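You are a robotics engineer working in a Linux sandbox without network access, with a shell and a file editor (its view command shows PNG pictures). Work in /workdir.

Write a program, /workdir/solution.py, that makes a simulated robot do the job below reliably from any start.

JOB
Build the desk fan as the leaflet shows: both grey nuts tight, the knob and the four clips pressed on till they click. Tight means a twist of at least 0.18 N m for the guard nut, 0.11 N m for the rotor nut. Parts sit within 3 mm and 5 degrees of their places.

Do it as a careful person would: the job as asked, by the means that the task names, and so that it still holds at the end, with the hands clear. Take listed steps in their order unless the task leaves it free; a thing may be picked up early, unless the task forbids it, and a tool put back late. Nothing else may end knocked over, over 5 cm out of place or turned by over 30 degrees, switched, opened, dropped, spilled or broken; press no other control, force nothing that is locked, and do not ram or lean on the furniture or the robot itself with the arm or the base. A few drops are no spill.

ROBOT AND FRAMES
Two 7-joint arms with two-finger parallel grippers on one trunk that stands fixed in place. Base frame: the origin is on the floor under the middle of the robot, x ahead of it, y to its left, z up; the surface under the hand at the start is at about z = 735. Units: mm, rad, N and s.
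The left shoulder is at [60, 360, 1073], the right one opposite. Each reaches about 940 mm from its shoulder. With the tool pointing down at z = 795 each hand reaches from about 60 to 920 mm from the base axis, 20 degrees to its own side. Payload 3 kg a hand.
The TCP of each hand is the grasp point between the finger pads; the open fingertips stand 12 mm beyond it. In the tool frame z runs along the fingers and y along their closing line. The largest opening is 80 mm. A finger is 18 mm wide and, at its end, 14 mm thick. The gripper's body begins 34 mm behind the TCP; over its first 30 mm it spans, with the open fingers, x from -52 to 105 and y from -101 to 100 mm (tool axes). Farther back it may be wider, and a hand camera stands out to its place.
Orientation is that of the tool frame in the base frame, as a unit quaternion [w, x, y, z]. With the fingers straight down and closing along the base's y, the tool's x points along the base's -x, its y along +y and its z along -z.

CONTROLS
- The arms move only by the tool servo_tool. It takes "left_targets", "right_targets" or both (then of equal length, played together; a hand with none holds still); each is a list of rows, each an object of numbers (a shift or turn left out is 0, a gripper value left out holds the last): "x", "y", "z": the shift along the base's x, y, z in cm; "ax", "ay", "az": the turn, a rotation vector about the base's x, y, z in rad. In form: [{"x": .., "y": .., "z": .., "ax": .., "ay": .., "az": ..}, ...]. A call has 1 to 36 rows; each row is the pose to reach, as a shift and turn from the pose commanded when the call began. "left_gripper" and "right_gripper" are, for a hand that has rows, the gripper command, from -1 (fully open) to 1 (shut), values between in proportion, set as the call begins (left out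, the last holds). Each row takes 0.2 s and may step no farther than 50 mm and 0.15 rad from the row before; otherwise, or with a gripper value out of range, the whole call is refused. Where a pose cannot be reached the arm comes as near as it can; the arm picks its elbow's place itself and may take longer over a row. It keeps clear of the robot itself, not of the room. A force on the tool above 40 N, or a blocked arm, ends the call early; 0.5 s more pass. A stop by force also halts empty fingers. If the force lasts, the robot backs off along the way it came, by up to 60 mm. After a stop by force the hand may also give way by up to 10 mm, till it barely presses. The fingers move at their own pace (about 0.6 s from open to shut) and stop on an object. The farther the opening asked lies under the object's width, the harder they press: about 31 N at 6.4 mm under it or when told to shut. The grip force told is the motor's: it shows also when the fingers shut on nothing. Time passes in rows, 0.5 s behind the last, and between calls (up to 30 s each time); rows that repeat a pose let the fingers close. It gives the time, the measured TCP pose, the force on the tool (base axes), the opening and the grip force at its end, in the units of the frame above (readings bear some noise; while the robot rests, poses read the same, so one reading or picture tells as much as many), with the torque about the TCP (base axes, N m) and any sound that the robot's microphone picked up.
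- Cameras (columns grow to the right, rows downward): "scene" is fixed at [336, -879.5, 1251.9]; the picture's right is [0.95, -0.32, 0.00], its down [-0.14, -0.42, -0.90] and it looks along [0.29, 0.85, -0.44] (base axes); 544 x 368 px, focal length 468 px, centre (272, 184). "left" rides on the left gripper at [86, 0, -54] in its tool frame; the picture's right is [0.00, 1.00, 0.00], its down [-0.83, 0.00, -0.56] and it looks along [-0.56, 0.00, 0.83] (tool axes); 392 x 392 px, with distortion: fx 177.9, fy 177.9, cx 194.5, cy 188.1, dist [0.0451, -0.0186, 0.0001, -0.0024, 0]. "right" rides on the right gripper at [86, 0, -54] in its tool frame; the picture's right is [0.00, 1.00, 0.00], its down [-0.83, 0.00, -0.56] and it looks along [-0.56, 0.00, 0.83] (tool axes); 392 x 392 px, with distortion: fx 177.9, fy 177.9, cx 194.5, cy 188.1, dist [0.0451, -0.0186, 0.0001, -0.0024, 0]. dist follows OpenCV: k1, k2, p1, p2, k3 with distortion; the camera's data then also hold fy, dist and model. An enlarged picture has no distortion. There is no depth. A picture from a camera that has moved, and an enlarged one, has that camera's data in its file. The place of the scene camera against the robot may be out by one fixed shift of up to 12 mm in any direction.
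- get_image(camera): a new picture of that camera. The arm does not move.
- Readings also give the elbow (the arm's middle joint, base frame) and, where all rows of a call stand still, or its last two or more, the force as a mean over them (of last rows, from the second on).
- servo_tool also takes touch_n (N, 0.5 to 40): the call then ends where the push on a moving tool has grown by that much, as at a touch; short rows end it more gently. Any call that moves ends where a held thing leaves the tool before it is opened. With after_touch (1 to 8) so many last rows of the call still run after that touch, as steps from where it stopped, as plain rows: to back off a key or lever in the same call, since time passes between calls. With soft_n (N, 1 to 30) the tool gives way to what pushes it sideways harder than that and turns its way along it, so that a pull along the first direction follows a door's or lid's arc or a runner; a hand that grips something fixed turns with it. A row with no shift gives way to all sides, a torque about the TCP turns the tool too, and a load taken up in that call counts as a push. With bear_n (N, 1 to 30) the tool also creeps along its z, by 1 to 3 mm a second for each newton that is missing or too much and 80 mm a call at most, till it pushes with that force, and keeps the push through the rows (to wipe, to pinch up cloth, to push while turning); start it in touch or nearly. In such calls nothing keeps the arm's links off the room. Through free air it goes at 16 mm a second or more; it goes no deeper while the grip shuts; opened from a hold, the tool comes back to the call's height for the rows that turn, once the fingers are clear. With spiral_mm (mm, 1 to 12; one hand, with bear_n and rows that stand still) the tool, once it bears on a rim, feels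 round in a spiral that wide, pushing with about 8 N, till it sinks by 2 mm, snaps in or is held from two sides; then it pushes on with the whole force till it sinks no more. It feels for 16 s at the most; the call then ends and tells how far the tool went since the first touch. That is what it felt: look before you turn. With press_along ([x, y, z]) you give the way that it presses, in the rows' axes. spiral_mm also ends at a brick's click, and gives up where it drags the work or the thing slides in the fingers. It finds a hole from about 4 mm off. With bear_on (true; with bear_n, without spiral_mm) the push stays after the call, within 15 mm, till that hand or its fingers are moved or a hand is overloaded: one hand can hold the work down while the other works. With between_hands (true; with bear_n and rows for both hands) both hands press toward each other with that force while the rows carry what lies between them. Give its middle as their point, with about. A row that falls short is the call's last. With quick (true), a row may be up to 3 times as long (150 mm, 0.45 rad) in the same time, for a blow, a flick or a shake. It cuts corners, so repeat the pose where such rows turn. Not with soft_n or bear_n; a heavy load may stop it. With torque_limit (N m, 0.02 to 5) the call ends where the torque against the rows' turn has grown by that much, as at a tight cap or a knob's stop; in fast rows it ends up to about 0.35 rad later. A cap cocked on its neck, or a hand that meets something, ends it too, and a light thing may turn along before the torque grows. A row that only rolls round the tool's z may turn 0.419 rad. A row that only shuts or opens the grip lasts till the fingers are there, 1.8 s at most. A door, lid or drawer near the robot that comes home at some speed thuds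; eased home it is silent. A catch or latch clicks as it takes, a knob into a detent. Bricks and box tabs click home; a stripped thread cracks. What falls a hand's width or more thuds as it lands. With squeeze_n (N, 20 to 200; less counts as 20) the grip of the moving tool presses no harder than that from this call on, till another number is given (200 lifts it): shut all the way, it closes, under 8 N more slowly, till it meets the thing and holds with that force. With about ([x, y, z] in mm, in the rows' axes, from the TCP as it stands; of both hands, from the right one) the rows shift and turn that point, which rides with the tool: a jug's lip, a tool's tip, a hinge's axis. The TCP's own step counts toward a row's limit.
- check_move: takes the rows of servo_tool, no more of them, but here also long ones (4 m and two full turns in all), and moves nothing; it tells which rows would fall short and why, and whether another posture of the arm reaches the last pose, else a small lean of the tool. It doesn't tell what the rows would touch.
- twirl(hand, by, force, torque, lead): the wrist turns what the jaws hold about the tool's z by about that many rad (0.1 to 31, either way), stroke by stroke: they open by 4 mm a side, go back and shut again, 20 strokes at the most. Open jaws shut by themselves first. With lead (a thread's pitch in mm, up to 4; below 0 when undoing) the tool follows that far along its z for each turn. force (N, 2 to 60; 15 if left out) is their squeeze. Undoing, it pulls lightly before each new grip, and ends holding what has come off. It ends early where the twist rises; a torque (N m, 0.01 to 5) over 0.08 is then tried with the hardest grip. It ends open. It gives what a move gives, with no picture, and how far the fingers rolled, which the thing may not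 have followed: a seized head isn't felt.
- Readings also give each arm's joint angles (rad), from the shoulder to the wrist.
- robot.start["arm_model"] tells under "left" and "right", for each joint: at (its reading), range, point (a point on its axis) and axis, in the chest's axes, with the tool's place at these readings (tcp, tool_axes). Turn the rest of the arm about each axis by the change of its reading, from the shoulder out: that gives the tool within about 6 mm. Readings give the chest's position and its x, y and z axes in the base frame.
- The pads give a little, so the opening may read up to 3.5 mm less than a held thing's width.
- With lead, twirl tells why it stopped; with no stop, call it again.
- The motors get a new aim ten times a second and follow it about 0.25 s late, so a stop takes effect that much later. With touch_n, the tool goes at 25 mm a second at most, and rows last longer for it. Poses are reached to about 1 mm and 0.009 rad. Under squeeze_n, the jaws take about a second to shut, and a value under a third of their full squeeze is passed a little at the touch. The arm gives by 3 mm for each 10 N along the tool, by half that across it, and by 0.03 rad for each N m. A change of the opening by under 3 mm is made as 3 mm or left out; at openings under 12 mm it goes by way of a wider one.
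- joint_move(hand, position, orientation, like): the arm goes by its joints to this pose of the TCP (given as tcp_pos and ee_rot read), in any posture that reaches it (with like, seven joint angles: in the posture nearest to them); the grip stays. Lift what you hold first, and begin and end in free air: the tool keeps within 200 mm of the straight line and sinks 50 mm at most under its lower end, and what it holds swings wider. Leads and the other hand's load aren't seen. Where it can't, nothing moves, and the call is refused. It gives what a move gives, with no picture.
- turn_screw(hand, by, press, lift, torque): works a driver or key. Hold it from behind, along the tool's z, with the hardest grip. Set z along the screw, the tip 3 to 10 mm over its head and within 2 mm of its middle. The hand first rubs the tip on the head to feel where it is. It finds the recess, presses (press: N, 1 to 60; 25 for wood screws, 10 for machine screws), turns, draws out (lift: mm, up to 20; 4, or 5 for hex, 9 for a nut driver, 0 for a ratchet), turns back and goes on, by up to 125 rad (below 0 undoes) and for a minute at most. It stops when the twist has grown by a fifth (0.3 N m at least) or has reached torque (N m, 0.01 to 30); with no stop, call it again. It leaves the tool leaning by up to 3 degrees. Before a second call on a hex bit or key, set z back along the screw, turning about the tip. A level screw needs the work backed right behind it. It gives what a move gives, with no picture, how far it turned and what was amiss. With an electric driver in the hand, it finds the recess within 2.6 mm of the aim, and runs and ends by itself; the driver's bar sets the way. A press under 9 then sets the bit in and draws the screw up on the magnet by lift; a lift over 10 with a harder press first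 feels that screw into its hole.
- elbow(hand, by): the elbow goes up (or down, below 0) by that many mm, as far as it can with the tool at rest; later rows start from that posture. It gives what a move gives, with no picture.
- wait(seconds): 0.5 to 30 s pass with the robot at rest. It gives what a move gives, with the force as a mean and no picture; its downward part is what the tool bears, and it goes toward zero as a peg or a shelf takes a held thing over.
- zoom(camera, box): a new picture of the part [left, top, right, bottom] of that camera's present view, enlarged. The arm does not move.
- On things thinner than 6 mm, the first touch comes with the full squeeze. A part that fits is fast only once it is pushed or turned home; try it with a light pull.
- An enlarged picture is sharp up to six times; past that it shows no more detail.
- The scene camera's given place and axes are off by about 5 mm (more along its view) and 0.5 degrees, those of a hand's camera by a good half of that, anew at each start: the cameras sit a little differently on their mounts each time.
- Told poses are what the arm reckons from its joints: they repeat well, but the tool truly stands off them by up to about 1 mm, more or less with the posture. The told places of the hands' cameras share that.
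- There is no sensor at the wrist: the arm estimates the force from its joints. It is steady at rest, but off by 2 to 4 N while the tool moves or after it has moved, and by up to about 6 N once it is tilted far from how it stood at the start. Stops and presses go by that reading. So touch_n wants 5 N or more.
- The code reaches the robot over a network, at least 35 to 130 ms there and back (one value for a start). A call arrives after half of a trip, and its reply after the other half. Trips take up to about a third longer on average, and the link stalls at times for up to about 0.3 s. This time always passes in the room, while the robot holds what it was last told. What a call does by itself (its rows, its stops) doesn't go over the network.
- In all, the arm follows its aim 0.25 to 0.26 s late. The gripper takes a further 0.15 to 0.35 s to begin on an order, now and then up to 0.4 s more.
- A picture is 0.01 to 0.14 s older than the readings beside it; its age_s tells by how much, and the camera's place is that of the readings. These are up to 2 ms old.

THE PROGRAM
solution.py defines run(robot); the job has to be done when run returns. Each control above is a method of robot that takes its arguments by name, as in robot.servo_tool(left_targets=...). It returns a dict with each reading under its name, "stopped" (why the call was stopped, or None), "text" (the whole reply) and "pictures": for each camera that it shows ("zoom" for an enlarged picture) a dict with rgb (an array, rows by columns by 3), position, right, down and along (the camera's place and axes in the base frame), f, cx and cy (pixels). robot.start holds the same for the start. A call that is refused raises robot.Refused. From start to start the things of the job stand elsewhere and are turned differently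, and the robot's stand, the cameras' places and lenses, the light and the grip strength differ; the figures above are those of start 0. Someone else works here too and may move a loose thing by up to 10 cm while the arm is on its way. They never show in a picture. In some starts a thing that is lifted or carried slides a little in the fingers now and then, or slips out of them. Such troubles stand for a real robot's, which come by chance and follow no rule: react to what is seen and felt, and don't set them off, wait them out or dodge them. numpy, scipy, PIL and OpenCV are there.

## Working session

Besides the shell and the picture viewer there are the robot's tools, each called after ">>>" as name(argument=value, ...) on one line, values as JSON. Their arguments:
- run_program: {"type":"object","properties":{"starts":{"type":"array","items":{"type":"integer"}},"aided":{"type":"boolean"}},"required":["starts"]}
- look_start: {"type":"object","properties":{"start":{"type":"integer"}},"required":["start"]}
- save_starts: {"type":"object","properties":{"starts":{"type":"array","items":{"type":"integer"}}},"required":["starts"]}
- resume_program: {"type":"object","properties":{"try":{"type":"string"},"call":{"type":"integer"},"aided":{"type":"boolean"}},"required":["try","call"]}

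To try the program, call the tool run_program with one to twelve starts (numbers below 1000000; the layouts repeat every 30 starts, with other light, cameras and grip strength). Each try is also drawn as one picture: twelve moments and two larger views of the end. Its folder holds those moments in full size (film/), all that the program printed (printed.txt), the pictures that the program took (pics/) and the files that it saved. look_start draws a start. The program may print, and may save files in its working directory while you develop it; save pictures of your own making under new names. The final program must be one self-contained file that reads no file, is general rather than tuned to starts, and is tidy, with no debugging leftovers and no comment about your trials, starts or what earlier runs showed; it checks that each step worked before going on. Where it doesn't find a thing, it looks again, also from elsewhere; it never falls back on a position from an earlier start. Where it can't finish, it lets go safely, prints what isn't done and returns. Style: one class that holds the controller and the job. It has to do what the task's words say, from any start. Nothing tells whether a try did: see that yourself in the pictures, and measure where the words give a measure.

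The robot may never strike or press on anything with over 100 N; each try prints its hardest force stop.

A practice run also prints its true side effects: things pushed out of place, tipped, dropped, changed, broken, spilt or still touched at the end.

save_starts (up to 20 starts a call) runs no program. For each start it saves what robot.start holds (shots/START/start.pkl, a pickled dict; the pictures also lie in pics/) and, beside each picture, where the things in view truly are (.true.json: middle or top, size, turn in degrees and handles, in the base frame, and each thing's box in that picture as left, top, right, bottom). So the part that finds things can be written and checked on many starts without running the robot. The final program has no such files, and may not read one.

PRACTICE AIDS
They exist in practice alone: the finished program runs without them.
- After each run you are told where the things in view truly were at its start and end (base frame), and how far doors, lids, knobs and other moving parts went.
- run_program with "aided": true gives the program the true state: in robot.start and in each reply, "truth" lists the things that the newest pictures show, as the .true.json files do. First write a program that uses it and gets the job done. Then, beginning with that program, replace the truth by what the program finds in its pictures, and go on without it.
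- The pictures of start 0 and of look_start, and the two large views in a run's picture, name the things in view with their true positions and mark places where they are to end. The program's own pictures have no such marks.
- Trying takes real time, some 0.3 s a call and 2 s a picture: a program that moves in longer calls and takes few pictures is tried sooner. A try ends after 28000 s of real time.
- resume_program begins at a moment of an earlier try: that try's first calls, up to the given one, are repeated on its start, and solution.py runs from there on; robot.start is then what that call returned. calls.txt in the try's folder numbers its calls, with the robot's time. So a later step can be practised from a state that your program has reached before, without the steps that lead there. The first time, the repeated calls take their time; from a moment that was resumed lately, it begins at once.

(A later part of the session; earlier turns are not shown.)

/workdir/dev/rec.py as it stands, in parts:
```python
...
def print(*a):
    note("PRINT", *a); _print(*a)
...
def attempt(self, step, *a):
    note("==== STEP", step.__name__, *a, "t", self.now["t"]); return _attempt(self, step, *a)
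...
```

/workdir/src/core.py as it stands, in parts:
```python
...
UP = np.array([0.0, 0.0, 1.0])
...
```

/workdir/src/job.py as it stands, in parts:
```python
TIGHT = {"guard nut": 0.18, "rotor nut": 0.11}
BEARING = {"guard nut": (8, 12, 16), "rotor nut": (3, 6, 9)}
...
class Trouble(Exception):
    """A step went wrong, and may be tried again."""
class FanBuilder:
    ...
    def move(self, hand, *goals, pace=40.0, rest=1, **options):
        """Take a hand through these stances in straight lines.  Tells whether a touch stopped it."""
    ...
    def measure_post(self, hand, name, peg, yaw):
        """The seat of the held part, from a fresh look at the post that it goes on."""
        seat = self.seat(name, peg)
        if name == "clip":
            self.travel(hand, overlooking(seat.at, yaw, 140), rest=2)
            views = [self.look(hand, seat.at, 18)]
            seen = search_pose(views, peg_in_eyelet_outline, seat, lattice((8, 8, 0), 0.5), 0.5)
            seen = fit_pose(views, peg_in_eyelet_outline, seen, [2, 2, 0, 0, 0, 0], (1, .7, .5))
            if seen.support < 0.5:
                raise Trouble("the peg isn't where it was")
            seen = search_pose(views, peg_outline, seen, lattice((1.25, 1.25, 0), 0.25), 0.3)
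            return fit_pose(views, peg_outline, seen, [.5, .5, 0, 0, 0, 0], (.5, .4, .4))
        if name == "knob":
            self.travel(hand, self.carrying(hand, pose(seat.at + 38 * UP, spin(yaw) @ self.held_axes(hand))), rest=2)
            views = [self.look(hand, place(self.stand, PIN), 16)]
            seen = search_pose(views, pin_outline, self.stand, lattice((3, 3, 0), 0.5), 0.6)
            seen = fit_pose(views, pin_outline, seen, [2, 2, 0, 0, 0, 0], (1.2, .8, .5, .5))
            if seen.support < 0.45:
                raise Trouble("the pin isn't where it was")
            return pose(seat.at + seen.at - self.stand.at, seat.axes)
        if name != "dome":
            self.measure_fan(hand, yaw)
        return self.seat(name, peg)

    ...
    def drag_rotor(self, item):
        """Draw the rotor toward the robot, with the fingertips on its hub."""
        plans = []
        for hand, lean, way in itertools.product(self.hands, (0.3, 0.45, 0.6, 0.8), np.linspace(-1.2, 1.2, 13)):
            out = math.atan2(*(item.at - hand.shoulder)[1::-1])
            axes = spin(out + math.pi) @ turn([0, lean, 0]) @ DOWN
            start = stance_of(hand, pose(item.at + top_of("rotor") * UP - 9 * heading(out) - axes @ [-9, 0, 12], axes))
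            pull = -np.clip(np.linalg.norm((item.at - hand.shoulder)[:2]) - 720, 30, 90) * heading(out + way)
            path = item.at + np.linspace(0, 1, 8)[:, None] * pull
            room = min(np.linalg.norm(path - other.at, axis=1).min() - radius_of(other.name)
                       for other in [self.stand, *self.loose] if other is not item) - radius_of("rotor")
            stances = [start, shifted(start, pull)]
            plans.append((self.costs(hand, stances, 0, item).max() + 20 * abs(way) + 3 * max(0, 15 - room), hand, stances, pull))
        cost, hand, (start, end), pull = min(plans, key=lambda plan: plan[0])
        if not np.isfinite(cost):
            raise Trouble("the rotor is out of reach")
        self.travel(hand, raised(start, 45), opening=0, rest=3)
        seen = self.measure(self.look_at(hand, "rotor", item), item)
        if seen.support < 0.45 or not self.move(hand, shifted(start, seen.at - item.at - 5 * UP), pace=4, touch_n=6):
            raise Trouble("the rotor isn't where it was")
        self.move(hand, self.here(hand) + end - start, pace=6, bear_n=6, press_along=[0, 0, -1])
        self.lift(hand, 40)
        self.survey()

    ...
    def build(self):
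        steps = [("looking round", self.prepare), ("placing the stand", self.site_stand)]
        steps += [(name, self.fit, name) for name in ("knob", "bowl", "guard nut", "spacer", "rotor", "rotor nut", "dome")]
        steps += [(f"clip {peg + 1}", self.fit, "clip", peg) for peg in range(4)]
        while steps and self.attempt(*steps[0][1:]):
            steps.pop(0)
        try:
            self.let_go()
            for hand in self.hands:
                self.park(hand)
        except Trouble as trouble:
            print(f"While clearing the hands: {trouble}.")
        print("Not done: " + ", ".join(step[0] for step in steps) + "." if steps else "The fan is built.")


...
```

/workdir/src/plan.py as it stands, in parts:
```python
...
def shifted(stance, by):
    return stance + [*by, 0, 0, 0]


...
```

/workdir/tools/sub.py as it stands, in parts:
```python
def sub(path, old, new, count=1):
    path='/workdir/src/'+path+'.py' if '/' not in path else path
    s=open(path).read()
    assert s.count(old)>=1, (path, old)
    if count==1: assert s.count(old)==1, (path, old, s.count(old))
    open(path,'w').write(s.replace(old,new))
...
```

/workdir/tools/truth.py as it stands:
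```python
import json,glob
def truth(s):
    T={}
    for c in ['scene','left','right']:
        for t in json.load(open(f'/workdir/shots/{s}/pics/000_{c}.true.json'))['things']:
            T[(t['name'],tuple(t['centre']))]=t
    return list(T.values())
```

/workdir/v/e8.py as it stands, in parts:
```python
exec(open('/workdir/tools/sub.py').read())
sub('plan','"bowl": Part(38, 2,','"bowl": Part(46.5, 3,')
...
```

```bash
cd /workdir && cat tools/sub.py && cat > v/e9.py <<'EOF'
exec(open('/workdir/tools/sub.py').read())
sub('job','''        if seen.support < 0.45 or not self.move(hand, shifted(start, seen.at - item.at - 5 * UP), pace=4, touch_n=6):
            raise Trouble("the rotor isn't where it was")
''','''        if seen.support < 0.45:
            raise Trouble("the rotor isn't where it was")
        self.move(hand, shifted(start, seen.at - item.at - 7 * UP), pace=4, touch_n=6)
''')
sub('job','''        steps = [("looking round", self.prepare), ("placing the stand", self.site_stand)]
        steps += [(name, self.fit, name) for name in ("knob", "bowl", "guard nut", "spacer", "rotor", "rotor nut", "dome")]
        steps += [(f"clip {peg + 1}", self.fit, "clip", peg) for peg in range(4)]
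        while steps and self.attempt(*steps[0][1:]):
            steps.pop(0)
''','''        steps = [(self.prepare,), (self.site_stand,)] + [(self.fit, name, peg) for name, peg in LEAFLET]
        while steps and self.attempt(*steps[0]):
            steps.pop(0)
''')
sub('job','''        print("Not done: " + ", ".join(step[0] for step in steps) + "." if steps else "The fan is built.")
''','''        undone = [name for name, peg in LEAFLET if (name, peg) not in self.fitted]
        print(f"Not fitted: {', '.join(undone)}." if undone else "The fan is built.")
''')
sub('job','''TIGHT = {"guard nut": 0.18''','''# The parts in the leaflet's order, each with the number of its peg.
LEAFLET = ([(name, 0) for name in ("knob", "bowl", "guard nut", "spacer", "rotor", "rotor nut", "dome")]
           + [("clip", peg) for peg in range(4)])
TIGHT = {"guard nut": 0.18''')
EOF
python v/e9.py; grep -n "LEAFLET" src/*.py dev/*.py; cat dev/rec.py; (time python dev/pl0.py) 2>&1 | cut -c1-90
```

```text
def sub(path, old, new, count=1):
    path='/workdir/src/'+path+'.py' if '/' not in path else path
    s=open(path).read()
    assert s.count(old)>=1, (path, old)
    if count==1: assert s.count(old)==1, (path, old, s.count(old))
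    open(path,'w').write(s.replace(old,new))
def between(path, start, end, new):
    path='/workdir/src/'+path+'.py' if '/' not in path else path
    s=open(path).read()
    assert s.count(start)==1,(start,s.count(start))
    i=s.index(start);j=s.index(end,i+1) if end else len(s)
    open(path,'w').write(s[:i]+new+s[j:])
src/job.py:2:LEAFLET = ([(name, 0) for name in ("knob", "bowl", "guard nut", "spacer", "rotor", "rotor nut", "dome")]
src/job.py:942:        steps = [(self.prepare,), (self.site_stand,)] + [(self.fit, name, peg) for name, peg in LEAFLET]
src/job.py:951:        undone = [name for name, peg in LEAFLET if (name, peg) not in self.fitted]
src/plan.py:48:LEAFLET_SLOPE = 1.75
src/plan.py:205:    down_the_slope = balls[..., :2] - (balls[..., 2:3] - TABLE) * [1 / LEAFLET_SLOPE, 0]

# ---------------- development recorder ----------------
import pickle, time, traceback, os, sys
np.set_printoptions(suppress=True, precision=2, linewidth=170)
_T = open("trace.txt", "w")
_FITS = []
def note(*a):
    _T.write(" ".join(map(str, a)) + "\n"); _T.flush()
def _draw(view, items, text):
    im = (255 * (view.rgb / 255.) ** .7).astype(np.uint8).copy()
    for frame, edge, col in items:
        px, n = edge_pixels(view, frame, edge); ok = in_sight(view, px)
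        for p in px[ok]:
            cv2.circle(im, tuple(np.round(p * 16).astype(int)), 15, col, -1, cv2.LINE_AA, 4)
    cv2.putText(im, text, (3, 13), 0, .42, (255, 255, 0), 1, cv2.LINE_AA)
    return im
_fit_pose = fit_pose
def fit_pose(views, outline, guess, freedom, *a, **k):
    r = _fit_pose(views, outline, guess, freedom, *a, **k)
    n = len(_FITS); _FITS.append(n)
    who = sys._getframe(1).f_code.co_name + "<" + sys._getframe(2).f_code.co_name + " " + str(sys._getframe(1).f_locals.get("name", ""))
    ims = [_draw(v, [(r, outline(v, r), (255, 0, 0))], f"{n} {who} c{Recorder.n} s={r.support:.2f}") for v in views[:4]]
    h = max(i.shape[0] for i in ims)
    cv2.imwrite(f"fit{n:03d}.jpg", np.hstack([np.pad(i, ((0, h - i.shape[0]), (0, 0), (0, 0))) for i in ims])[..., ::-1], [1, 88])
    note(f"  fit{n:03d} {who} at", r.at, "moved", r.at - guess.at, "turn(deg)", np.degrees(turn_of(r.axes @ guess.axes.T)), "support %.2f" % r.support)
    return r
def _pack(r):
    r = dict(r); r["pictures"] = {n: {**p, "rgb": cv2.imencode(".png", p["rgb"])[1]} for n, p in r.get("pictures", {}).items()}
    return r
def _unpack(r):
    r = dict(r); r["pictures"] = {n: {**p, "rgb": cv2.imdecode(p["rgb"], 1)} for n, p in r["pictures"].items()}
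    return r
class Recorder:
    n = 0
    def __init__(s, robot):
        s._r = robot; s.start = robot.start; s.Refused = robot.Refused; s.pics = []; s.verbose = False; s.old = []
        if globals().get("REPLAY"):
            s.old = [(n, k, _unpack(r)) for n, k, r in pickle.loads(b"".join(open(f, "rb").read() for f in sorted(__import__("glob").glob(REPLAY[0] + "/replies.*"))))[:REPLAY[1] + 1]]
            s.start = s.old.pop(0)[2]
        s.last = dict(s.start); s.replies = [("start", {}, _pack(s.start))]
    known = {}
    def truths(s, r, h):
        tcp = np.array(s.last[h + "_tcp_pos"]); R = Rotation.from_quat(np.roll(s.last[h + "_ee_rot"], -1)).as_matrix()
        for t in r.get("truth") or []:
            if not any(w in t["name"] for w in ("fan", "guard", "knob", "nut", "spacer")): continue
            c = np.array(t["centre"]); old = s.known.setdefault(t["name"], [])
            if any(np.abs(c - o[0]).max() < 1.5 and abs(t["tilt"] - o[1]) < 2 and abs(wrapped(math.radians(t["yaw"] - o[2]))) < .06 for o in old[-8:]): continue
            old.append((c, t["tilt"], t["yaw"]))
            if len(old) > (4 if "clip" in t["name"] else 1):
                note("    TRUE", t["name"], c.astype(int), "yaw", int(t["yaw"]), "tilt", t["tilt"], *(("rel", (c - tcp) @ R) if np.linalg.norm(c - tcp) < 95 and s.last[h + "_grasp_force"] > 5 else ()))
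    def __getattr__(s, name):
        f = getattr(s._r, name)
        def g(**k):
            if s.old:
                n, _, r = s.old.pop(0)
                assert n == name, f"replay mismatch at call {Recorder.n + 1}: {n} vs {name}"
                if not s.old: note("---- replay ends with the next call ----")
            else:
                try: r = f(**k)
                except s.Refused as e:
                    note("REFUSED", name, str(e)[:300]); raise
            Recorder.n += 1
            s.replies.append((name, k, _pack(r)))
            s.last.update({a: b for a, b in r.items() if a != "pictures"})
            who = []
            fr = sys._getframe(2)
            while fr is not None and len(who) < 3:
                if fr.f_code.co_name not in ('servo', 'move', 'zoom', 'look', 'look_at', '<listcomp>', 'attempt', 'build', 'run', 'stay'): who.append(fr.f_code.co_name)
                fr = fr.f_back
            h = k.get("hand") or k.get("camera") or ("left" if "left_targets" in k else "right" if "right_targets" in k else s.last.get("_h", "right")); s.last["_h"] = h
            opts = {a: b for a, b in k.items() if not a.endswith("targets") and a not in ("hand", "camera")}
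            if name in ("zoom", "get_image"):
                note(f"c{Recorder.n} {name} {h}", "<".join(who)); s.truths(r, h)
            elif name == "check_move":
                note(f"c{Recorder.n} check", h, r["text"][:160].replace("\n", " "))
            else:
                if h not in ("left", "right"): h = "right"
                L = s.last
                extra = [l for l in r["text"].split("\n") if l and not l.startswith(("left_", "right_", "t:", "chest")) and "joints allow" not in l and l != r.get("stopped")]
                note(f"c{Recorder.n} t={L['t']} {name} {h[0]} n={len(k.get(h + '_targets', []))}", opts or "", "<".join(who), "|", L[h + "_tcp_pos"], "F", L[h + "_force"], "M", L[h + "_moment"],
                     "w", L[h + "_width"], L[h + "_grasp_force"], "| STOP " + str(r["stopped"]).replace("; the commanded pose now lies on the row's line, as far along as the tool got", "").replace("the force on the tool changed by as much as was asked", "touch") if r.get("stopped") else "", "|", " ".join(extra)[:400])
                if s.verbose: note(r["text"], {a: b for a, b in r.items() if a not in ("text", "pictures", "truth") and not a.startswith(("left", "right"))})
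            return r
        return g
_print = print
def print(*a):
    note("PRINT", *a); _print(*a)
_attempt = FanBuilder.attempt
def attempt(self, step, *a):
    note("==== STEP", step.__name__, *a, "t", self.now["t"]); return _attempt(self, step, *a)
FanBuilder.attempt = attempt
_survey = FanBuilder.survey
def survey(self):
    _survey(self)
    note("SURVEY", [(i.name, *i.at[:2].astype(int).tolist()) for i in [self.stand, *self.loose] if i])
_accept = FanBuilder.accept
def accept(self, item, seen):
    if seen.topples or item.topples: note("  SEEN", item.name, "topples", item.topples, "->", seen.topples, "yaw %.2f" % yaw_of(seen), "support %.2f" % seen.support)
    return _accept(self, item, seen)
FanBuilder.accept = accept
FanBuilder.survey = survey
_check_hold = FanBuilder.see_held
def see_held(self, hand):
    r = _check_hold(self, hand)
    note("  HELD", hand.holds.name, r.at, "model", hand.holds.at, "tilt %.1f" % math.degrees(tilt_of(chain(inverse(hand.holds), r)))); return r
FanBuilder.see_held = see_held
_height = FanBuilder.height_on_fan
def height_on_fan(self, hand, name, seat):
    r = _height(self, hand, name, seat); note("  HEIGHT", name, r); return r
FanBuilder.height_on_fan = height_on_fan
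_lower = FanBuilder.lower_onto
def lower_onto(self, hand, frame):
    name = hand.holds.name; r = _lower(self, hand, frame)
    note("  LOWERED", name, r, chain(self.tool(hand), hand.holds).at - [*frame.at[:2], TABLE]); return r
FanBuilder.lower_onto = lower_onto
_twists = FanBuilder.twists
def twists(self, hand, count, by, **o):
    r = _twists(self, hand, count, by, **o); note("  TWISTS", o, np.array(r), "mean %.2f" % np.mean(r[bool(o):])); return r
FanBuilder.twists = twists
TRIES = 6
_run = run
def run(robot):
    rec = Recorder(robot); t0 = time.process_time()
    try:
        _run(rec)
    except Exception:
        note(traceback.format_exc()); print(traceback.format_exc()[-900:])
    note("cpu", round(time.process_time() - t0, 1), "calls", Recorder.n, "t", rec.last["t"])
    blob = pickle.dumps(rec.replies)
    for k in range(0, len(blob), 30000000): open(f"replies.{k // 30000000}", "wb").write(blob[k:k + 30000000])
0:  [370 -70] -.8 c3r|kb r43 35|bl l3 1|gt r15 40|sr r18 49|rr l4 4|rt r3 0|de r3 1|cp r5 
1:  [347 -92] .8 c4r|kb r43 38|bl l3 1|gt r19 40|sr l19 54|rr l20 5|rt r4 0|de r3 1|cp r12
2:  [410 -22] -.8 c4r|kb r27 35|bl l3 0|gt r17 39|sr l28 50|rr l13 1|rt l3 1|de r3 1|cp r5
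3:  [420   0] .8 c3l|kb l40 35|bl l3 0|gt r23 39|sr l18 49|rr l21/.15 6|rt r23/.15 6|de r3
4:  [420   0] -.8 c3r|kb l39 41|bl l3 0|gt r15 39|sr l37/.15 53|rr Fl30/.30 0|rt r3 0|de r
5:  [420   0] -.8 c4r|kb r36 35|bl l3 0|gt l16 39|sr l24 49|rr l7 0|rt r7 0|de r3 1|cp r5 
6:  [420   0] .0 c3l|kb l43 36|bl l3 0|gt r15 39|sr r22 49|rr l12 0|rt r9 0|de r3 0|cp r7 
7:  [412   5] -.8 c6r|kb l35 41|bl l3 0|gt r15 40|sr l18 49|rr l4 0|rt r3 0|de r3 1|cp r5 
8:  [420   0] -.8 c3l|kb l47 41|bl l3 0|gt r25 39|sr l18 49|rr l8 0|rt r11/.15 6|de r3 1|c
9:  [347 -35] .6 c3l|kb l32 35|bl l3 0|gt r23 39|sr l18 51|rr l4 2|rt r3 0|de r3 0|cp l5 6
10:  [395 165] 1.0 c3r|kb r47 57|bl r5 4|gt l16 40|sr l25/.15 53|rr l22/.15 6|rt r11 8|de 
11:  [395  50] 1.0 c3l|kb l31 35|bl l3 0|gt r16 42|sr l21 49|rr l7 0|rt r9 3|de r4 3|cp l5
12:  [420   0] -.8 c5r|kb l28 41|bl l3 0|gt r17 39|sr l33/.15 53|rr l11 0|rt l29/.30 12|de
13:  [377  15] -.8 c6r|kb r25 35|bl l3 0|gt r26 40|sr r57/.30 48|rr l12 0|rt r35/.30 13|de
14:  [420   0] -.8 c4r|kb r44 35|bl l3 0|gt r24 39|sr l20 49|rr Fl68/.60 0|rt l13 0|de r3 
15:  [420   0] .8 c4l|kb l40 35|bl l3 0|gt r15 39|sr l25 49|rr l23/.15 6|rt r6 0|de r3 1|c
16:  [367   0] 1.0 c3l|kb l25 35|bl l3 1|gt r17 39|sr l33/.15 53|rr l21/.15 6|rt r3 0|de r
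17:  [347 -70] .8 c4l|kb r48 38|bl l3 1|gt r17 39|sr l19 53|rr l4 4|rt l4 4|de r3 1|cp l9 
18:  [420   0] -.8 c4l|kb l47 41|bl l3 0|gt l21 39|sr r35/.15 53|rr l4 0|rt r12 0|de r3 1|
19:  [412 -47] -1.4 c3r|kb l34 63|bl l3 0|gt l26 42|sr r21 49|rr l9 2|rt r24/.15 6|de r3 0
20:  [370 -62] .8 c6l|kb l25 35|bl l3 1|gt r15 39|sr l19 52|rr l12 3|rt l4 3|de r3 1|cp l5
21:  [ 350 -105] -.8 c3r|kb l48 46|bl l3 1|gt r19 40|sr r27 49|rr l10 5|rt r3 0|de r4 1|cp
22:  [420   0] -.8 c4l|kb l27 41|bl l3 0|gt r21 39|sr l18 49|rr l12 0|rt r5 0|de r3 1|cp r
23:  [347  65] -.8 c5r|kb l27 38|bl l3 0|gt l31/.15 45|sr l21 49|rr l3 0|rt r5 3|de r4 4|c
24:  [347 -32] .8 c10r|kb l33 35|bl l3 1|gt r17 39|sr r36/.15 53|rr l6 2|rt l23/.15 8|de r
25:  [347  32] -.6 c24r|kb r26 35|bl l3 5|gt r28 41|sr r18 51|rr Flinf 0|rt r9 2|de r3 2|c
26:  [420   0] -.8 c5r|kb r30 35|bl l3 0|gt l34/.15 45|sr l33/.15 53|rr l3 0|rt r3 0|de r3
27:  [365 -37] .8 c5r|kb l37 35|bl l3 1|gt r15 39|sr l18 51|rr l33/.15 8|rt r10 0|de r3 1|
28:  [402 -40] -.8 c4r|kb r25 35|bl l3 1|gt r15 40|sr r20 49|rr l16 2|rt r14 0|de r6 1|cp 
29:  [420   0] -1.4 c4l|kb l35 61|bl l3 0|gt r18 39|sr r19 49|rr l6 0|rt l29/.30 12|de r3 

real	2m57.134s
user	2m48.960s
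sys	0m3.231s
```

```bash
cd /workdir && sed -i 's/^LEAFLET = (\[(name/ORDER = ([(name/; s/^           + \[("clip", peg) for peg in range(4)\])/         + [("clip", peg) for peg in range(4)])/; s/ in LEAFLET\]/ in ORDER]/; s/ in LEAFLET if/ in ORDER if/' src/job.py && sed -n 1,5p src/job.py && grep -n "ORDER" src/job.py && ./mk.sh dev/rec.py && python -c "import ast;ast.parse(open('solution.py').read())" && rm -rf src_042 && cp -r src src_042 && df -h /workdir | tail -1 && du -sh runs
```

```text
# The parts in the leaflet's order, each with the number of its peg.
ORDER = ([(name, 0) for name in ("knob", "bowl", "guard nut", "spacer", "rotor", "rotor nut", "dome")]
         + [("clip", peg) for peg in range(4)])
TIGHT = {"guard nut": 0.18, "rotor nut": 0.11}
BEARING = {"guard nut": (8, 12, 16), "rotor nut": (3, 6, 9)}
2:ORDER = ([(name, 0) for name in ("knob", "bowl", "guard nut", "spacer", "rotor", "rotor nut", "dome")]
942:        steps = [(self.prepare,), (self.site_stand,)] + [(self.fit, name, peg) for name, peg in ORDER]
951:        undone = [name for name, peg in ORDER if (name, peg) not in self.fitted]
built
/dev/vda        252G  7.0G   75G   9% /
5.6G	runs
```

>>> run_program(starts=[100,108,124,125,127,131,132,133,134,135,136,137], aided=true)

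```text
start 100: the program ran to its end; ended at 965 s after 602 calls; force stops 0; side effects: none; picture: runs/042_start100/film.png
truly, at the start (base frame, mm): fan stand middle [638.0, -86.0, 826.0], turned -87.0 degrees; bowl guard middle [374.0, -23.0, 760.0], turned -178.0 degrees; shaft spacer middle [622.0, 133.0, 739.0], turned 119.0 degrees; fan rotor middle [822.0, 148.0, 746.0], turned 1.0 degrees; domed guard middle [564.0, -305.0, 758.0], turned -90.0 degrees; speed knob middle [797.0, -117.0, 743.0], turned 109.0 degrees; guard nut middle [698.0, 31.0, 741.0], turned -56.0 degrees; rotor nut middle [588.0, -186.0, 743.0], turned 110.0 degrees; guard clip middle [696.0, -284.0, 744.0], turned -178.0 degrees; guard clip middle [704.0, -177.0, 744.0], turned -18.0 degrees; guard clip middle [689.0, -394.0, 744.0], turned -131.0 degrees; guard clip middle [656.0, -178.0, 744.0], turned 106.0 degrees; suitcase wheel middle [550.0, -499.0, 741.0], turned -90.0 degrees; suitcase wheel middle [636.0, -499.0, 741.0], turned -90.0 degrees; folded teal t-shirt middle [508.0, 470.0, 766.0], turned -89.0 degrees; desk fan leaflet middle [934.0, -165.0, 868.0], turned -90.0 degrees
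truly, at the end (base frame, mm): fan stand middle [374.0, -219.0, 826.0], turned 94.0 degrees; bowl guard middle [348.0, -221.0, 885.0], turned -176.0 degrees; shaft spacer middle [350.0, -221.0, 880.0], turned 111.0 degrees; fan rotor middle [353.0, -224.0, 896.0], turned 2.0 degrees; domed guard middle [349.0, -221.0, 917.0], turned -86.0 degrees; speed knob middle [427.0, -216.0, 763.0], turned -68.0 degrees; guard nut middle [349.0, -221.0, 870.0], turned -98.0 degrees; rotor nut middle [349.0, -221.0, 916.0], turned 176.0 degrees; guard clip middle [284.0, -296.0, 908.0], turned -125.0 degrees; guard clip middle [413.0, -146.0, 908.0], turned -25.0 degrees; guard clip middle [423.0, -286.0, 908.0], turned 8.0 degrees; guard clip middle [274.0, -157.0, 908.0], turned 54.0 degrees; folded teal t-shirt middle [508.0, 470.0, 766.0], turned -89.0 degrees; brush tray middle [307.0, 465.0, 744.0], turned -90.0 degrees; folded grey t-shirt middle [500.0, 462.0, 745.0], turned -91.0 degrees; suitcase wheel middle [550.0, -585.0, 741.0], turned -90.0 degrees
Setback at 297 s: the part slipped out of the fingers.
Setback at 523 s: the rotor nut isn't on the fan.
The fan is built.

start 108: the program ran to its end; ended at 911 s after 564 calls; force stops 0; side effects: none; picture: runs/042_start108/film.png
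truly, at the start (base frame, mm): fan stand middle [516.0, 15.0, 826.0], turned -103.0 degrees; bowl guard middle [508.0, 237.0, 760.0], turned 56.0 degrees; shaft spacer middle [770.0, -26.0, 739.0], turned -22.0 degrees; fan rotor middle [777.0, 315.0, 746.0], turned -6.0 degrees; domed guard middle [615.0, -203.0, 758.0], turned -9.0 degrees; speed knob middle [802.0, 71.0, 743.0], turned -180.0 degrees; guard nut middle [780.0, 154.0, 741.0], turned -81.0 degrees; rotor nut middle [813.0, -249.0, 743.0], turned -56.0 degrees; guard clip middle [771.0, -75.0, 744.0], turned -175.0 degrees; guard clip middle [847.0, -52.0, 744.0], turned -81.0 degrees; guard clip middle [744.0, 20.0, 744.0], turned -47.0 degrees; guard clip middle [748.0, -188.0, 744.0], turned -159.0 degrees; suitcase wheel middle [600.0, -349.0, 741.0], turned -90.0 degrees; folded teal t-shirt middle [558.0, 620.0, 766.0], turned -89.0 degrees; suitcase wheel middle [686.0, -349.0, 741.0], turned -90.0 degrees; folded grey t-shirt middle [550.0, 612.0, 745.0], turned -91.0 degrees
truly, at the end (base frame, mm): fan stand middle [436.0, -18.0, 826.0], turned 40.0 degrees; bowl guard middle [420.0, 0.0, 885.0], turned 40.0 degrees; shaft spacer middle [420.0, 1.0, 880.0], turned -29.0 degrees; fan rotor middle [423.0, -2.0, 896.0], turned -4.0 degrees; domed guard middle [420.0, 1.0, 917.0], turned 40.0 degrees; speed knob middle [469.0, -59.0, 763.0], turned -28.0 degrees; guard nut middle [420.0, 1.0, 870.0], turned -99.0 degrees; rotor nut middle [420.0, 1.0, 916.0], turned -61.0 degrees; guard clip middle [321.0, 10.0, 908.0], turned 37.0 degrees; guard clip middle [410.0, -98.0, 908.0], turned -154.0 degrees; guard clip middle [429.0, 99.0, 908.0], turned 15.0 degrees; guard clip middle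 [518.0, -9.0, 908.0], turned -85.0 degrees; brush tray middle [357.0, 615.0, 744.0], turned -90.0 degrees; folded teal t-shirt middle [558.0, 620.0, 766.0], turned -89.0 degrees; castor rail middle [558.0, -625.0, 756.0], turned -90.0 degrees; folded grey t-shirt middle [550.0, 612.0, 745.0], turned -91.0 degrees
Setback at 133 s: the bowl isn't where it was.
The fan is built.

start 124: the program ran to its end; ended at 896 s after 558 calls; force stops 0; side effects: none; picture: runs/042_start124/film.png
truly, at the start (base frame, mm): fan stand middle [590.0, -73.0, 826.0], turned -98.0 degrees; bowl guard middle [618.0, 162.0, 760.0], turned -76.0 degrees; shaft spacer middle [785.0, 36.0, 739.0], turned 110.0 degrees; fan rotor middle [874.0, 219.0, 746.0], turned 45.0 degrees; domed guard middle [507.0, -276.0, 758.0], turned 152.0 degrees; speed knob middle [720.0, -5.0, 743.0], turned -129.0 degrees; guard nut middle [673.0, -287.0, 741.0], turned -68.0 degrees; rotor nut middle [735.0, -140.0, 743.0], turned -139.0 degrees; guard clip middle [807.0, -297.0, 744.0], turned -23.0 degrees; guard clip middle [745.0, -261.0, 744.0], turned 94.0 degrees; guard clip middle [659.0, -208.0, 744.0], turned -152.0 degrees; guard clip middle [783.0, -72.0, 744.0], turned -129.0 degrees; suitcase wheel middle [550.0, -449.0, 741.0], turned -90.0 degrees; suitcase wheel middle [636.0, -449.0, 741.0], turned -90.0 degrees; suitcase wheel middle [550.0, -535.0, 741.0], turned -90.0 degrees; suitcase wheel middle [636.0, -535.0, 741.0], turned -90.0 degrees
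truly, at the end (base frame, mm): fan stand middle [432.0, -19.0, 826.0], turned 30.0 degrees; bowl guard middle [419.0, 3.0, 885.0], turned -59.0 degrees; shaft spacer middle [419.0, 2.0, 880.0], turned 106.0 degrees; fan rotor middle [423.0, 2.0, 896.0], turned 40.0 degrees; domed guard middle [420.0, 3.0, 917.0], turned 121.0 degrees; speed knob middle [458.0, -65.0, 763.0], turned -54.0 degrees; guard nut middle [419.0, 2.0, 870.0], turned -93.0 degrees; rotor nut middle [419.0, 2.0, 916.0], turned -142.0 degrees; guard clip middle [395.0, -93.0, 908.0], turned 53.0 degrees; guard clip middle [444.0, 99.0, 908.0], turned 80.0 degrees; guard clip middle [515.0, -22.0, 908.0], turned 3.0 degrees; guard clip middle [324.0, 27.0, 908.0], turned -106.0 degrees; folded teal t-shirt middle [508.0, 520.0, 766.0], turned -89.0 degrees; brush tray middle [307.0, 515.0, 744.0], turned -90.0 degrees; folded grey t-shirt middle [500.0, 512.0, 745.0], turned -91.0 degrees; castor rail middle [508.0, -725.0, 756.0], turned -90.0 degrees
Setback at 129 s: the bowl sits badly in the fingers.
The fan is built.

start 125: the program ran to its end; ended at 1025 s after 652 calls; force stops 0; side effects: none; picture: runs/042_start125/film.png
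truly, at the start (base frame, mm): fan stand middle [607.0, -37.0, 826.0], turned -92.0 degrees; bowl guard middle [499.0, 173.0, 760.0], turned 40.0 degrees; shaft spacer middle [734.0, 39.0, 739.0], turned 40.0 degrees; fan rotor middle [792.0, 310.0, 746.0], turned -26.0 degrees; domed guard middle [568.0, -236.0, 758.0], turned -176.0 degrees; speed knob middle [772.0, -112.0, 743.0], turned -147.0 degrees; guard nut middle [740.0, 138.0, 741.0], turned 62.0 degrees; rotor nut middle [795.0, -350.0, 743.0], turned 40.0 degrees; guard clip middle [795.0, -222.0, 744.0], turned -166.0 degrees; guard clip middle [731.0, -204.0, 744.0], turned 27.0 degrees; guard clip middle [653.0, 62.0, 744.0], turned 11.0 degrees; guard clip middle [706.0, -305.0, 744.0], turned -119.0 degrees; suitcase wheel middle [550.0, -399.0, 741.0], turned -90.0 degrees; suitcase wheel middle [636.0, -399.0, 741.0], turned -90.0 degrees; folded teal t-shirt middle [508.0, 570.0, 766.0], turned -89.0 degrees; suitcase wheel middle [550.0, -485.0, 741.0], turned -90.0 degrees
truly, at the end (base frame, mm): fan stand middle [434.0, -15.0, 826.0], turned 34.0 degrees; bowl guard middle [420.0, 5.0, 885.0], turned 34.0 degrees; shaft spacer middle [420.0, 5.0, 880.0], turned 15.0 degrees; fan rotor middle [421.0, 1.0, 896.0], turned -32.0 degrees; domed guard middle [420.0, 6.0, 917.0], turned -146.0 degrees; speed knob middle [464.0, -59.0, 763.0], turned -34.0 degrees; guard nut middle [420.0, 6.0, 870.0], turned 39.0 degrees; guard clip middle [439.0, 103.0, 908.0], turned 46.0 degrees; guard clip middle [401.0, -92.0, 908.0], turned 178.0 degrees; folded teal t-shirt middle [508.0, 570.0, 766.0], turned -89.0 degrees; brush tray middle [307.0, 565.0, 744.0], turned -90.0 degrees; folded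 grey t-shirt middle [500.0, 562.0, 745.0], turned -91.0 degrees; castor rail middle [508.0, -675.0, 756.0], turned -90.0 degrees; suitcase wheel middle [550.0, -485.0, 741.0], turned -90.0 degrees; suitcase wheel middle [550.0, -399.0, 741.0], turned -90.0 degrees; suitcase wheel middle [636.0, -485.0, 741.0], turned -90.0 degrees
Setback at 86 s: the knob has slid in the fingers.
Setback at 389 s: the spacer isn't where it was.
Setback at 810 s: the clip slipped out of the fingers.
The fan is built.

start 127: the program ran to its end; ended at 938 s after 570 calls; force stops 0; side effects: none; picture: runs/042_start127/film.png
truly, at the start (base frame, mm): fan stand middle [630.0, -4.0, 826.0], turned -96.0 degrees; bowl guard middle [542.0, 200.0, 760.0], turned 33.0 degrees; shaft spacer middle [713.0, 147.0, 739.0], turned -123.0 degrees; fan rotor middle [773.0, 312.0, 746.0], turned 81.0 degrees; domed guard middle [520.0, -262.0, 758.0], turned 0.0 degrees; speed knob middle [566.0, -115.0, 743.0], turned 54.0 degrees; guard nut middle [715.0, -185.0, 741.0], turned -104.0 degrees; rotor nut middle [673.0, -305.0, 743.0], turned 52.0 degrees; guard clip middle [703.0, -360.0, 744.0], turned -21.0 degrees; guard clip middle [895.0, -259.0, 744.0], turned 89.0 degrees; guard clip middle [682.0, -114.0, 744.0], turned 139.0 degrees; guard clip middle [696.0, -255.0, 744.0], turned -123.0 degrees; suitcase wheel middle [636.0, -399.0, 741.0], turned -90.0 degrees; suitcase wheel middle [550.0, -399.0, 741.0], turned -90.0 degrees; castor leg middle [744.0, -409.0, 741.0], turned -94.0 degrees; suitcase wheel middle [636.0, -485.0, 741.0], turned -90.0 degrees
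truly, at the end (base frame, mm): fan stand middle [426.0, -15.0, 826.0], turned 33.0 degrees; bowl guard middle [411.0, 6.0, 885.0], turned -57.0 degrees; shaft spacer middle [412.0, 6.0, 880.0], turned -136.0 degrees; fan rotor middle [416.0, 8.0, 896.0], turned 66.0 degrees; domed guard middle [411.0, 6.0, 917.0], turned 33.0 degrees; speed knob middle [454.0, -59.0, 763.0], turned -25.0 degrees; guard nut middle [412.0, 6.0, 870.0], turned -98.0 degrees; rotor nut middle [412.0, 6.0, 916.0], turned 40.0 degrees; guard clip middle [314.0, 27.0, 908.0], turned -33.0 degrees; guard clip middle [390.0, -90.0, 908.0], turned 157.0 degrees; guard clip middle [508.0, -14.0, 908.0], turned -120.0 degrees; guard clip middle [432.0, 103.0, 908.0], turned -56.0 degrees; folded teal t-shirt middle [508.0, 570.0, 766.0], turned -89.0 degrees; brush tray middle [307.0, 565.0, 744.0], turned -90.0 degrees; folded grey t-shirt middle [500.0, 562.0, 745.0], turned -91.0 degrees; castor rail middle [508.0, -675.0, 756.0], turned -90.0 degrees
Setback at 137 s: the bowl sits badly in the fingers.
Setback at 197 s: the bowl isn't where it was.
The fan is built.

start 131: the program ran to its end; ended at 862 s after 516 calls; force stops 0; side effects: none; picture: runs/042_start131/film.png
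truly, at the start (base frame, mm): fan stand middle [603.0, 106.0, 826.0], turned -96.0 degrees; bowl guard middle [571.0, 306.0, 760.0], turned 28.0 degrees; shaft spacer middle [775.0, 215.0, 739.0], turned -179.0 degrees; fan rotor middle [796.0, 421.0, 746.0], turned -152.0 degrees; domed guard middle [457.0, -128.0, 758.0], turned -130.0 degrees; speed knob middle [730.0, 283.0, 743.0], turned -67.0 degrees; guard nut middle [661.0, -96.0, 741.0], turned 78.0 degrees; rotor nut middle [789.0, -239.0, 743.0], turned 113.0 degrees; guard clip middle [784.0, -52.0, 744.0], turned 135.0 degrees; guard clip middle [728.0, 178.0, 744.0], turned -55.0 degrees; guard clip middle [724.0, -237.0, 744.0], turned 70.0 degrees; guard clip middle [619.0, -13.0, 744.0], turned 44.0 degrees; suitcase wheel middle [550.0, -299.0, 741.0], turned -90.0 degrees; folded teal t-shirt middle [508.0, 670.0, 766.0], turned -89.0 degrees; suitcase wheel middle [636.0, -299.0, 741.0], turned -90.0 degrees; folded grey t-shirt middle [500.0, 662.0, 745.0], turned -91.0 degrees
truly, at the end (base frame, mm): fan stand middle [407.0, 67.0, 826.0], turned 140.0 degrees; bowl guard middle [390.0, 48.0, 885.0], turned -41.0 degrees; shaft spacer middle [391.0, 48.0, 880.0], turned -175.0 degrees; fan rotor middle [387.0, 49.0, 896.0], turned -155.0 degrees; domed guard middle [390.0, 49.0, 917.0], turned -131.0 degrees; speed knob middle [441.0, 108.0, 763.0], turned -28.0 degrees; guard nut middle [391.0, 48.0, 870.0], turned 64.0 degrees; rotor nut middle [391.0, 48.0, 916.0], turned 106.0 degrees; guard clip middle [489.0, 56.0, 908.0], turned 172.0 degrees; guard clip middle [383.0, 147.0, 908.0], turned -28.0 degrees; guard clip middle [292.0, 41.0, 908.0], turned 7.0 degrees; guard clip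 middle [398.0, -50.0, 908.0], turned 128.0 degrees; folded teal t-shirt middle [508.0, 670.0, 766.0], turned -89.0 degrees; castor rail middle [508.0, -575.0, 756.0], turned -90.0 degrees; brush tray middle [307.0, 665.0, 744.0], turned -90.0 degrees; folded grey t-shirt middle [500.0, 662.0, 745.0], turned -91.0 degrees
The fan is built.

start 132: the program ran to its end; ended at 800 s after 481 calls; force stops 0; side effects: none; picture: runs/042_start132/film.png
truly, at the start (base frame, mm): fan stand middle [605.0, -12.0, 826.0], turned -98.0 degrees; bowl guard middle [532.0, 194.0, 760.0], turned -146.0 degrees; shaft spacer middle [762.0, 27.0, 739.0], turned 146.0 degrees; fan rotor middle [816.0, 290.0, 746.0], turned 75.0 degrees; domed guard middle [517.0, -232.0, 758.0], turned -106.0 degrees; speed knob middle [741.0, 111.0, 743.0], turned 111.0 degrees; guard nut middle [778.0, -291.0, 741.0], turned -28.0 degrees; rotor nut middle [806.0, 60.0, 743.0], turned -3.0 degrees; guard clip middle [690.0, -144.0, 744.0], turned -133.0 degrees; guard clip middle [650.0, -191.0, 744.0], turned 13.0 degrees; guard clip middle [806.0, 153.0, 744.0], turned -74.0 degrees; guard clip middle [764.0, -69.0, 744.0], turned -19.0 degrees; suitcase wheel middle [550.0, -399.0, 741.0], turned -90.0 degrees; suitcase wheel middle [636.0, -399.0, 741.0], turned -90.0 degrees; castor leg middle [744.0, -409.0, 741.0], turned -94.0 degrees; suitcase wheel middle [550.0, -485.0, 741.0], turned -90.0 degrees
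truly, at the end (base frame, mm): fan stand middle [436.0, -17.0, 826.0], turned 39.0 degrees; bowl guard middle [420.0, 2.0, 885.0], turned -142.0 degrees; shaft spacer middle [421.0, 2.0, 880.0], turned 150.0 degrees; fan rotor middle [424.0, 4.0, 896.0], turned 72.0 degrees; domed guard middle [420.0, 3.0, 917.0], turned -51.0 degrees; speed knob middle [469.0, -58.0, 763.0], turned -41.0 degrees; guard nut middle [420.0, 3.0, 870.0], turned -49.0 degrees; rotor nut middle [420.0, 3.0, 916.0], turned -20.0 degrees; guard clip middle [519.0, -9.0, 908.0], turned -19.0 degrees; guard clip middle [432.0, 100.0, 908.0], turned 85.0 degrees; guard clip middle [409.0, -96.0, 908.0], turned -159.0 degrees; guard clip middle [322.0, 13.0, 908.0], turned -172.0 degrees; folded teal t-shirt middle [508.0, 570.0, 766.0], turned -89.0 degrees; brush tray middle [307.0, 565.0, 744.0], turned -90.0 degrees; folded grey t-shirt middle [500.0, 562.0, 745.0], turned -91.0 degrees; castor rail middle [508.0, -675.0, 756.0], turned -90.0 degrees
The fan is built.

start 133: the program ran to its end; ended at 849 s after 543 calls; force stops 0; side effects: none; picture: runs/042_start133/film.png
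truly, at the start (base frame, mm): fan stand middle [693.0, -70.0, 826.0], turned -89.0 degrees; bowl guard middle [542.0, 146.0, 760.0], turned -66.0 degrees; shaft spacer middle [834.0, -56.0, 739.0], turned -147.0 degrees; fan rotor middle [814.0, 242.0, 746.0], turned -171.0 degrees; domed guard middle [596.0, -257.0, 758.0], turned -89.0 degrees; speed knob middle [564.0, -39.0, 743.0], turned -107.0 degrees; guard nut middle [825.0, -257.0, 741.0], turned -57.0 degrees; rotor nut middle [885.0, -379.0, 743.0], turned -18.0 degrees; guard clip middle [786.0, -371.0, 744.0], turned 50.0 degrees; guard clip middle [719.0, -223.0, 744.0], turned -174.0 degrees; guard clip middle [829.0, -104.0, 744.0], turned 1.0 degrees; guard clip middle [720.0, -298.0, 744.0], turned 166.0 degrees; suitcase wheel middle [600.0, -449.0, 741.0], turned -90.0 degrees; suitcase wheel middle [686.0, -449.0, 741.0], turned -90.0 degrees; suitcase wheel middle [600.0, -535.0, 741.0], turned -90.0 degrees
truly, at the end (base frame, mm): fan stand middle [405.0, 3.0, 826.0], turned 31.0 degrees; bowl guard middle [392.0, 24.0, 885.0], turned -59.0 degrees; shaft spacer middle [392.0, 24.0, 880.0], turned -173.0 degrees; fan rotor middle [388.0, 27.0, 896.0], turned -175.0 degrees; domed guard middle [392.0, 25.0, 917.0], turned -59.0 degrees; speed knob middle [432.0, -42.0, 763.0], turned -121.0 degrees; guard nut middle [392.0, 25.0, 870.0], turned -59.0 degrees; rotor nut middle [392.0, 25.0, 916.0], turned -21.0 degrees; guard clip middle [296.0, 48.0, 908.0], turned -66.0 degrees; guard clip middle [488.0, 0.0, 908.0], turned -75.0 degrees; guard clip middle [368.0, -72.0, 908.0], turned -103.0 degrees; guard clip middle [416.0, 120.0, 908.0], turned -163.0 degrees; brush tray middle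 [357.0, 515.0, 744.0], turned -90.0 degrees; folded teal t-shirt middle [558.0, 520.0, 766.0], turned -89.0 degrees; folded grey t-shirt middle [550.0, 512.0, 745.0], turned -91.0 degrees; castor rail middle [558.0, -725.0, 756.0], turned -90.0 degrees
The fan is built.

start 134: the program ran to its end; ended at 980 s after 594 calls; force stops 0; side effects: none; picture: runs/042_start134/film.png
truly, at the start (base frame, mm): fan stand middle [662.0, -64.0, 826.0], turned -89.0 degrees; bowl guard middle [569.0, 176.0, 760.0], turned -76.0 degrees; shaft spacer middle [715.0, 49.0, 739.0], turned -111.0 degrees; fan rotor middle [912.0, 185.0, 746.0], turned -93.0 degrees; domed guard middle [538.0, -258.0, 758.0], turned -80.0 degrees; speed knob middle [790.0, -83.0, 743.0], turned 55.0 degrees; guard nut middle [792.0, -151.0, 741.0], turned 179.0 degrees; rotor nut middle [778.0, 86.0, 743.0], turned 65.0 degrees; guard clip middle [846.0, 22.0, 744.0], turned 104.0 degrees; guard clip middle [732.0, -248.0, 744.0], turned 99.0 degrees; guard clip middle [720.0, -186.0, 744.0], turned 112.0 degrees; guard clip middle [801.0, -278.0, 744.0], turned 14.0 degrees; suitcase wheel middle [600.0, -449.0, 741.0], turned -90.0 degrees; suitcase wheel middle [686.0, -449.0, 741.0], turned -90.0 degrees
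truly, at the end (base frame, mm): fan stand middle [436.0, -17.0, 826.0], turned 32.0 degrees; bowl guard middle [422.0, 3.0, 885.0], turned -58.0 degrees; shaft spacer middle [422.0, 4.0, 880.0], turned -112.0 degrees; fan rotor middle [420.0, 0.0, 896.0], turned -86.0 degrees; domed guard middle [423.0, 3.0, 917.0], turned -57.0 degrees; speed knob middle [464.0, -62.0, 763.0], turned 153.0 degrees; guard nut middle [423.0, 4.0, 870.0], turned 155.0 degrees; rotor nut middle [423.0, 4.0, 916.0], turned 64.0 degrees; guard clip middle [401.0, -94.0, 908.0], turned -100.0 degrees; guard clip middle [444.0, 100.0, 908.0], turned 98.0 degrees; guard clip middle [519.0, -19.0, 908.0], turned -159.0 degrees; guard clip middle [326.0, 25.0, 908.0], turned -133.0 degrees; brush tray middle [357.0, 515.0, 744.0], turned -90.0 degrees; folded teal t-shirt middle [558.0, 520.0, 766.0], turned -89.0 degrees; folded grey t-shirt middle [550.0, 512.0, 745.0], turned -91.0 degrees; castor rail middle [558.0, -725.0, 756.0], turned -90.0 degrees
Setback at 60 s: the stand slipped out of the fingers.
Setback at 142 s: the knob isn't where it was.
The fan is built.

start 135: the program ran to its end; ended at 794 s after 487 calls; force stops 0; side effects: none; picture: runs/042_start135/film.png
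truly, at the start (base frame, mm): fan stand middle [601.0, 34.0, 826.0], turned -83.0 degrees; bowl guard middle [573.0, 235.0, 760.0], turned 155.0 degrees; shaft spacer middle [716.0, 2.0, 739.0], turned -125.0 degrees; fan rotor middle [852.0, 252.0, 746.0], turned -161.0 degrees; domed guard middle [542.0, -177.0, 758.0], turned 75.0 degrees; speed knob middle [778.0, 108.0, 743.0], turned 114.0 degrees; guard nut middle [717.0, -209.0, 741.0], turned 60.0 degrees; rotor nut middle [735.0, -82.0, 743.0], turned 30.0 degrees; guard clip middle [796.0, -293.0, 744.0], turned -29.0 degrees; guard clip middle [758.0, 15.0, 744.0], turned -105.0 degrees; guard clip middle [785.0, -156.0, 744.0], turned 65.0 degrees; guard clip middle [719.0, 166.0, 744.0], turned -108.0 degrees; suitcase wheel middle [636.0, -399.0, 741.0], turned -90.0 degrees; suitcase wheel middle [550.0, -399.0, 741.0], turned -90.0 degrees; castor leg middle [744.0, -409.0, 741.0], turned -94.0 degrees; suitcase wheel middle [636.0, -485.0, 741.0], turned -90.0 degrees
truly, at the end (base frame, mm): fan stand middle [440.0, 13.0, 826.0], turned 124.0 degrees; bowl guard middle [419.0, -1.0, 885.0], turned 124.0 degrees; fan rotor middle [415.0, 2.0, 896.0], turned -174.0 degrees; domed guard middle [418.0, 0.0, 917.0], turned 34.0 degrees; speed knob middle [484.0, 42.0, 763.0], turned -20.0 degrees; guard nut middle [419.0, -1.0, 870.0], turned 32.0 degrees; rotor nut middle [419.0, -1.0, 916.0], turned 30.0 degrees; guard clip middle [400.0, -98.0, 908.0], turned 50.0 degrees; guard clip middle [321.0, 18.0, 908.0], turned 41.0 degrees; guard clip middle [516.0, -20.0, 908.0], turned -146.0 degrees; guard clip middle [438.0, 96.0, 908.0], turned -96.0 degrees; folded teal t-shirt middle [508.0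, 570.0, 766.0], turned -89.0 degrees; brush tray middle [307.0, 565.0, 744.0], turned -90.0 degrees; folded grey t-shirt middle [500.0, 562.0, 745.0], turned -91.0 degrees; castor rail middle [508.0, -675.0, 756.0], turned -90.0 degrees; suitcase wheel middle [550.0, -485.0, 741.0], turned -90.0 degrees
The fan is built.

start 136: the program ran to its end; ended at 865 s after 508 calls; force stops 0; side effects: none; picture: runs/042_start136/film.png
truly, at the start (base frame, mm): fan stand middle [623.0, 133.0, 826.0], turned -106.0 degrees; bowl guard middle [588.0, 355.0, 760.0], turned 166.0 degrees; shaft spacer middle [765.0, 37.0, 739.0], turned 24.0 degrees; fan rotor middle [848.0, 385.0, 746.0], turned -169.0 degrees; domed guard middle [544.0, -70.0, 758.0], turned 8.0 degrees; speed knob middle [488.0, 155.0, 743.0], turned -173.0 degrees; guard nut middle [722.0, -75.0, 741.0], turned -86.0 degrees; rotor nut middle [710.0, -156.0, 743.0], turned 102.0 degrees; guard clip middle [882.0, -237.0, 744.0], turned -154.0 degrees; guard clip middle [778.0, 192.0, 744.0], turned 65.0 degrees; guard clip middle [775.0, 142.0, 744.0], turned -91.0 degrees; guard clip middle [770.0, -147.0, 744.0], turned 56.0 degrees; suitcase wheel middle [550.0, -299.0, 741.0], turned -90.0 degrees; suitcase wheel middle [636.0, -299.0, 741.0], turned -90.0 degrees; suitcase wheel middle [550.0, -385.0, 741.0], turned -90.0 degrees; suitcase wheel middle [636.0, -385.0, 741.0], turned -90.0 degrees
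truly, at the end (base frame, mm): fan stand middle [384.0, 13.0, 826.0], turned 144.0 degrees; bowl guard middle [369.0, -7.0, 885.0], turned 144.0 degrees; fan rotor middle [366.0, -5.0, 896.0], turned -175.0 degrees; domed guard middle [368.0, -8.0, 917.0], turned -36.0 degrees; speed knob middle [415.0, 55.0, 763.0], turned -164.0 degrees; guard nut middle [369.0, -8.0, 870.0], turned -101.0 degrees; rotor nut middle [369.0, -8.0, 916.0], turned 100.0 degrees; guard clip middle [466.0, 8.0, 908.0], turned 36.0 degrees; guard clip middle [271.0, -23.0, 908.0], turned -139.0 degrees; guard clip middle [384.0, -105.0, 908.0], turned -15.0 degrees; guard clip middle [353.0, 90.0, 908.0], turned 9.0 degrees; folded teal t-shirt middle [508.0, 670.0, 766.0], turned -89.0 degrees; castor rail middle [508.0, -575.0, 756.0], turned -90.0 degrees; brush tray middle [307.0, 665.0, 744.0], turned -90.0 degrees; folded grey t-shirt middle [500.0, 662.0, 745.0], turned -91.0 degrees; suitcase wheel middle [550.0, -385.0, 741.0], turned -90.0 degrees
The fan is built.

start 137: the program ran to its end; ended at 867 s after 545 calls; force stops 0; side effects: none; picture: runs/042_start137/film.png
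truly, at the start (base frame, mm): fan stand middle [632.0, 54.0, 826.0], turned -93.0 degrees; bowl guard middle [530.0, 265.0, 760.0], turned 180.0 degrees; shaft spacer middle [572.0, 151.0, 739.0], turned -153.0 degrees; fan rotor middle [720.0, 295.0, 746.0], turned -86.0 degrees; domed guard middle [566.0, -161.0, 758.0], turned -142.0 degrees; speed knob middle [798.0, -43.0, 743.0], turned -16.0 degrees; guard nut middle [750.0, -139.0, 741.0], turned -101.0 degrees; rotor nut middle [694.0, 187.0, 743.0], turned -152.0 degrees; guard clip middle [765.0, -204.0, 744.0], turned -17.0 degrees; guard clip middle [795.0, 28.0, 744.0], turned 141.0 degrees; guard clip middle [470.0, 46.0, 744.0], turned -57.0 degrees; guard clip middle [777.0, 189.0, 744.0], turned -53.0 degrees; suitcase wheel middle [550.0, -349.0, 741.0], turned -90.0 degrees; suitcase wheel middle [636.0, -349.0, 741.0], turned -90.0 degrees; suitcase wheel middle [550.0, -435.0, 741.0], turned -90.0 degrees; suitcase wheel middle [636.0, -435.0, 741.0], turned -90.0 degrees
truly, at the end (base frame, mm): fan stand middle [366.0, -54.0, 826.0], turned 128.0 degrees; bowl guard middle [346.0, -69.0, 885.0], turned -143.0 degrees; shaft spacer middle [346.0, -69.0, 880.0], turned -149.0 degrees; fan rotor middle [343.0, -72.0, 896.0], turned -83.0 degrees; domed guard middle [345.0, -69.0, 917.0], turned -143.0 degrees; speed knob middle [408.0, -21.0, 763.0], turned -169.0 degrees; guard nut middle [346.0, -69.0, 870.0], turned -120.0 degrees; rotor nut middle [346.0, -69.0, 916.0], turned -149.0 degrees; guard clip middle [248.0, -56.0, 908.0], turned 160.0 degrees; guard clip middle [444.0, -82.0, 908.0], turned -36.0 degrees; guard clip middle [332.0, -167.0, 908.0], turned 28.0 degrees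; guard clip middle [359.0, 29.0, 908.0], turned -1.0 degrees; folded teal t-shirt middle [508.0, 620.0, 766.0], turned -89.0 degrees; brush tray middle [307.0, 615.0, 744.0], turned -90.0 degrees; castor rail middle [508.0, -625.0, 756.0], turned -90.0 degrees; folded grey t-shirt middle [500.0, 612.0, 745.0], turned -91.0 degrees
The fan is built.
```

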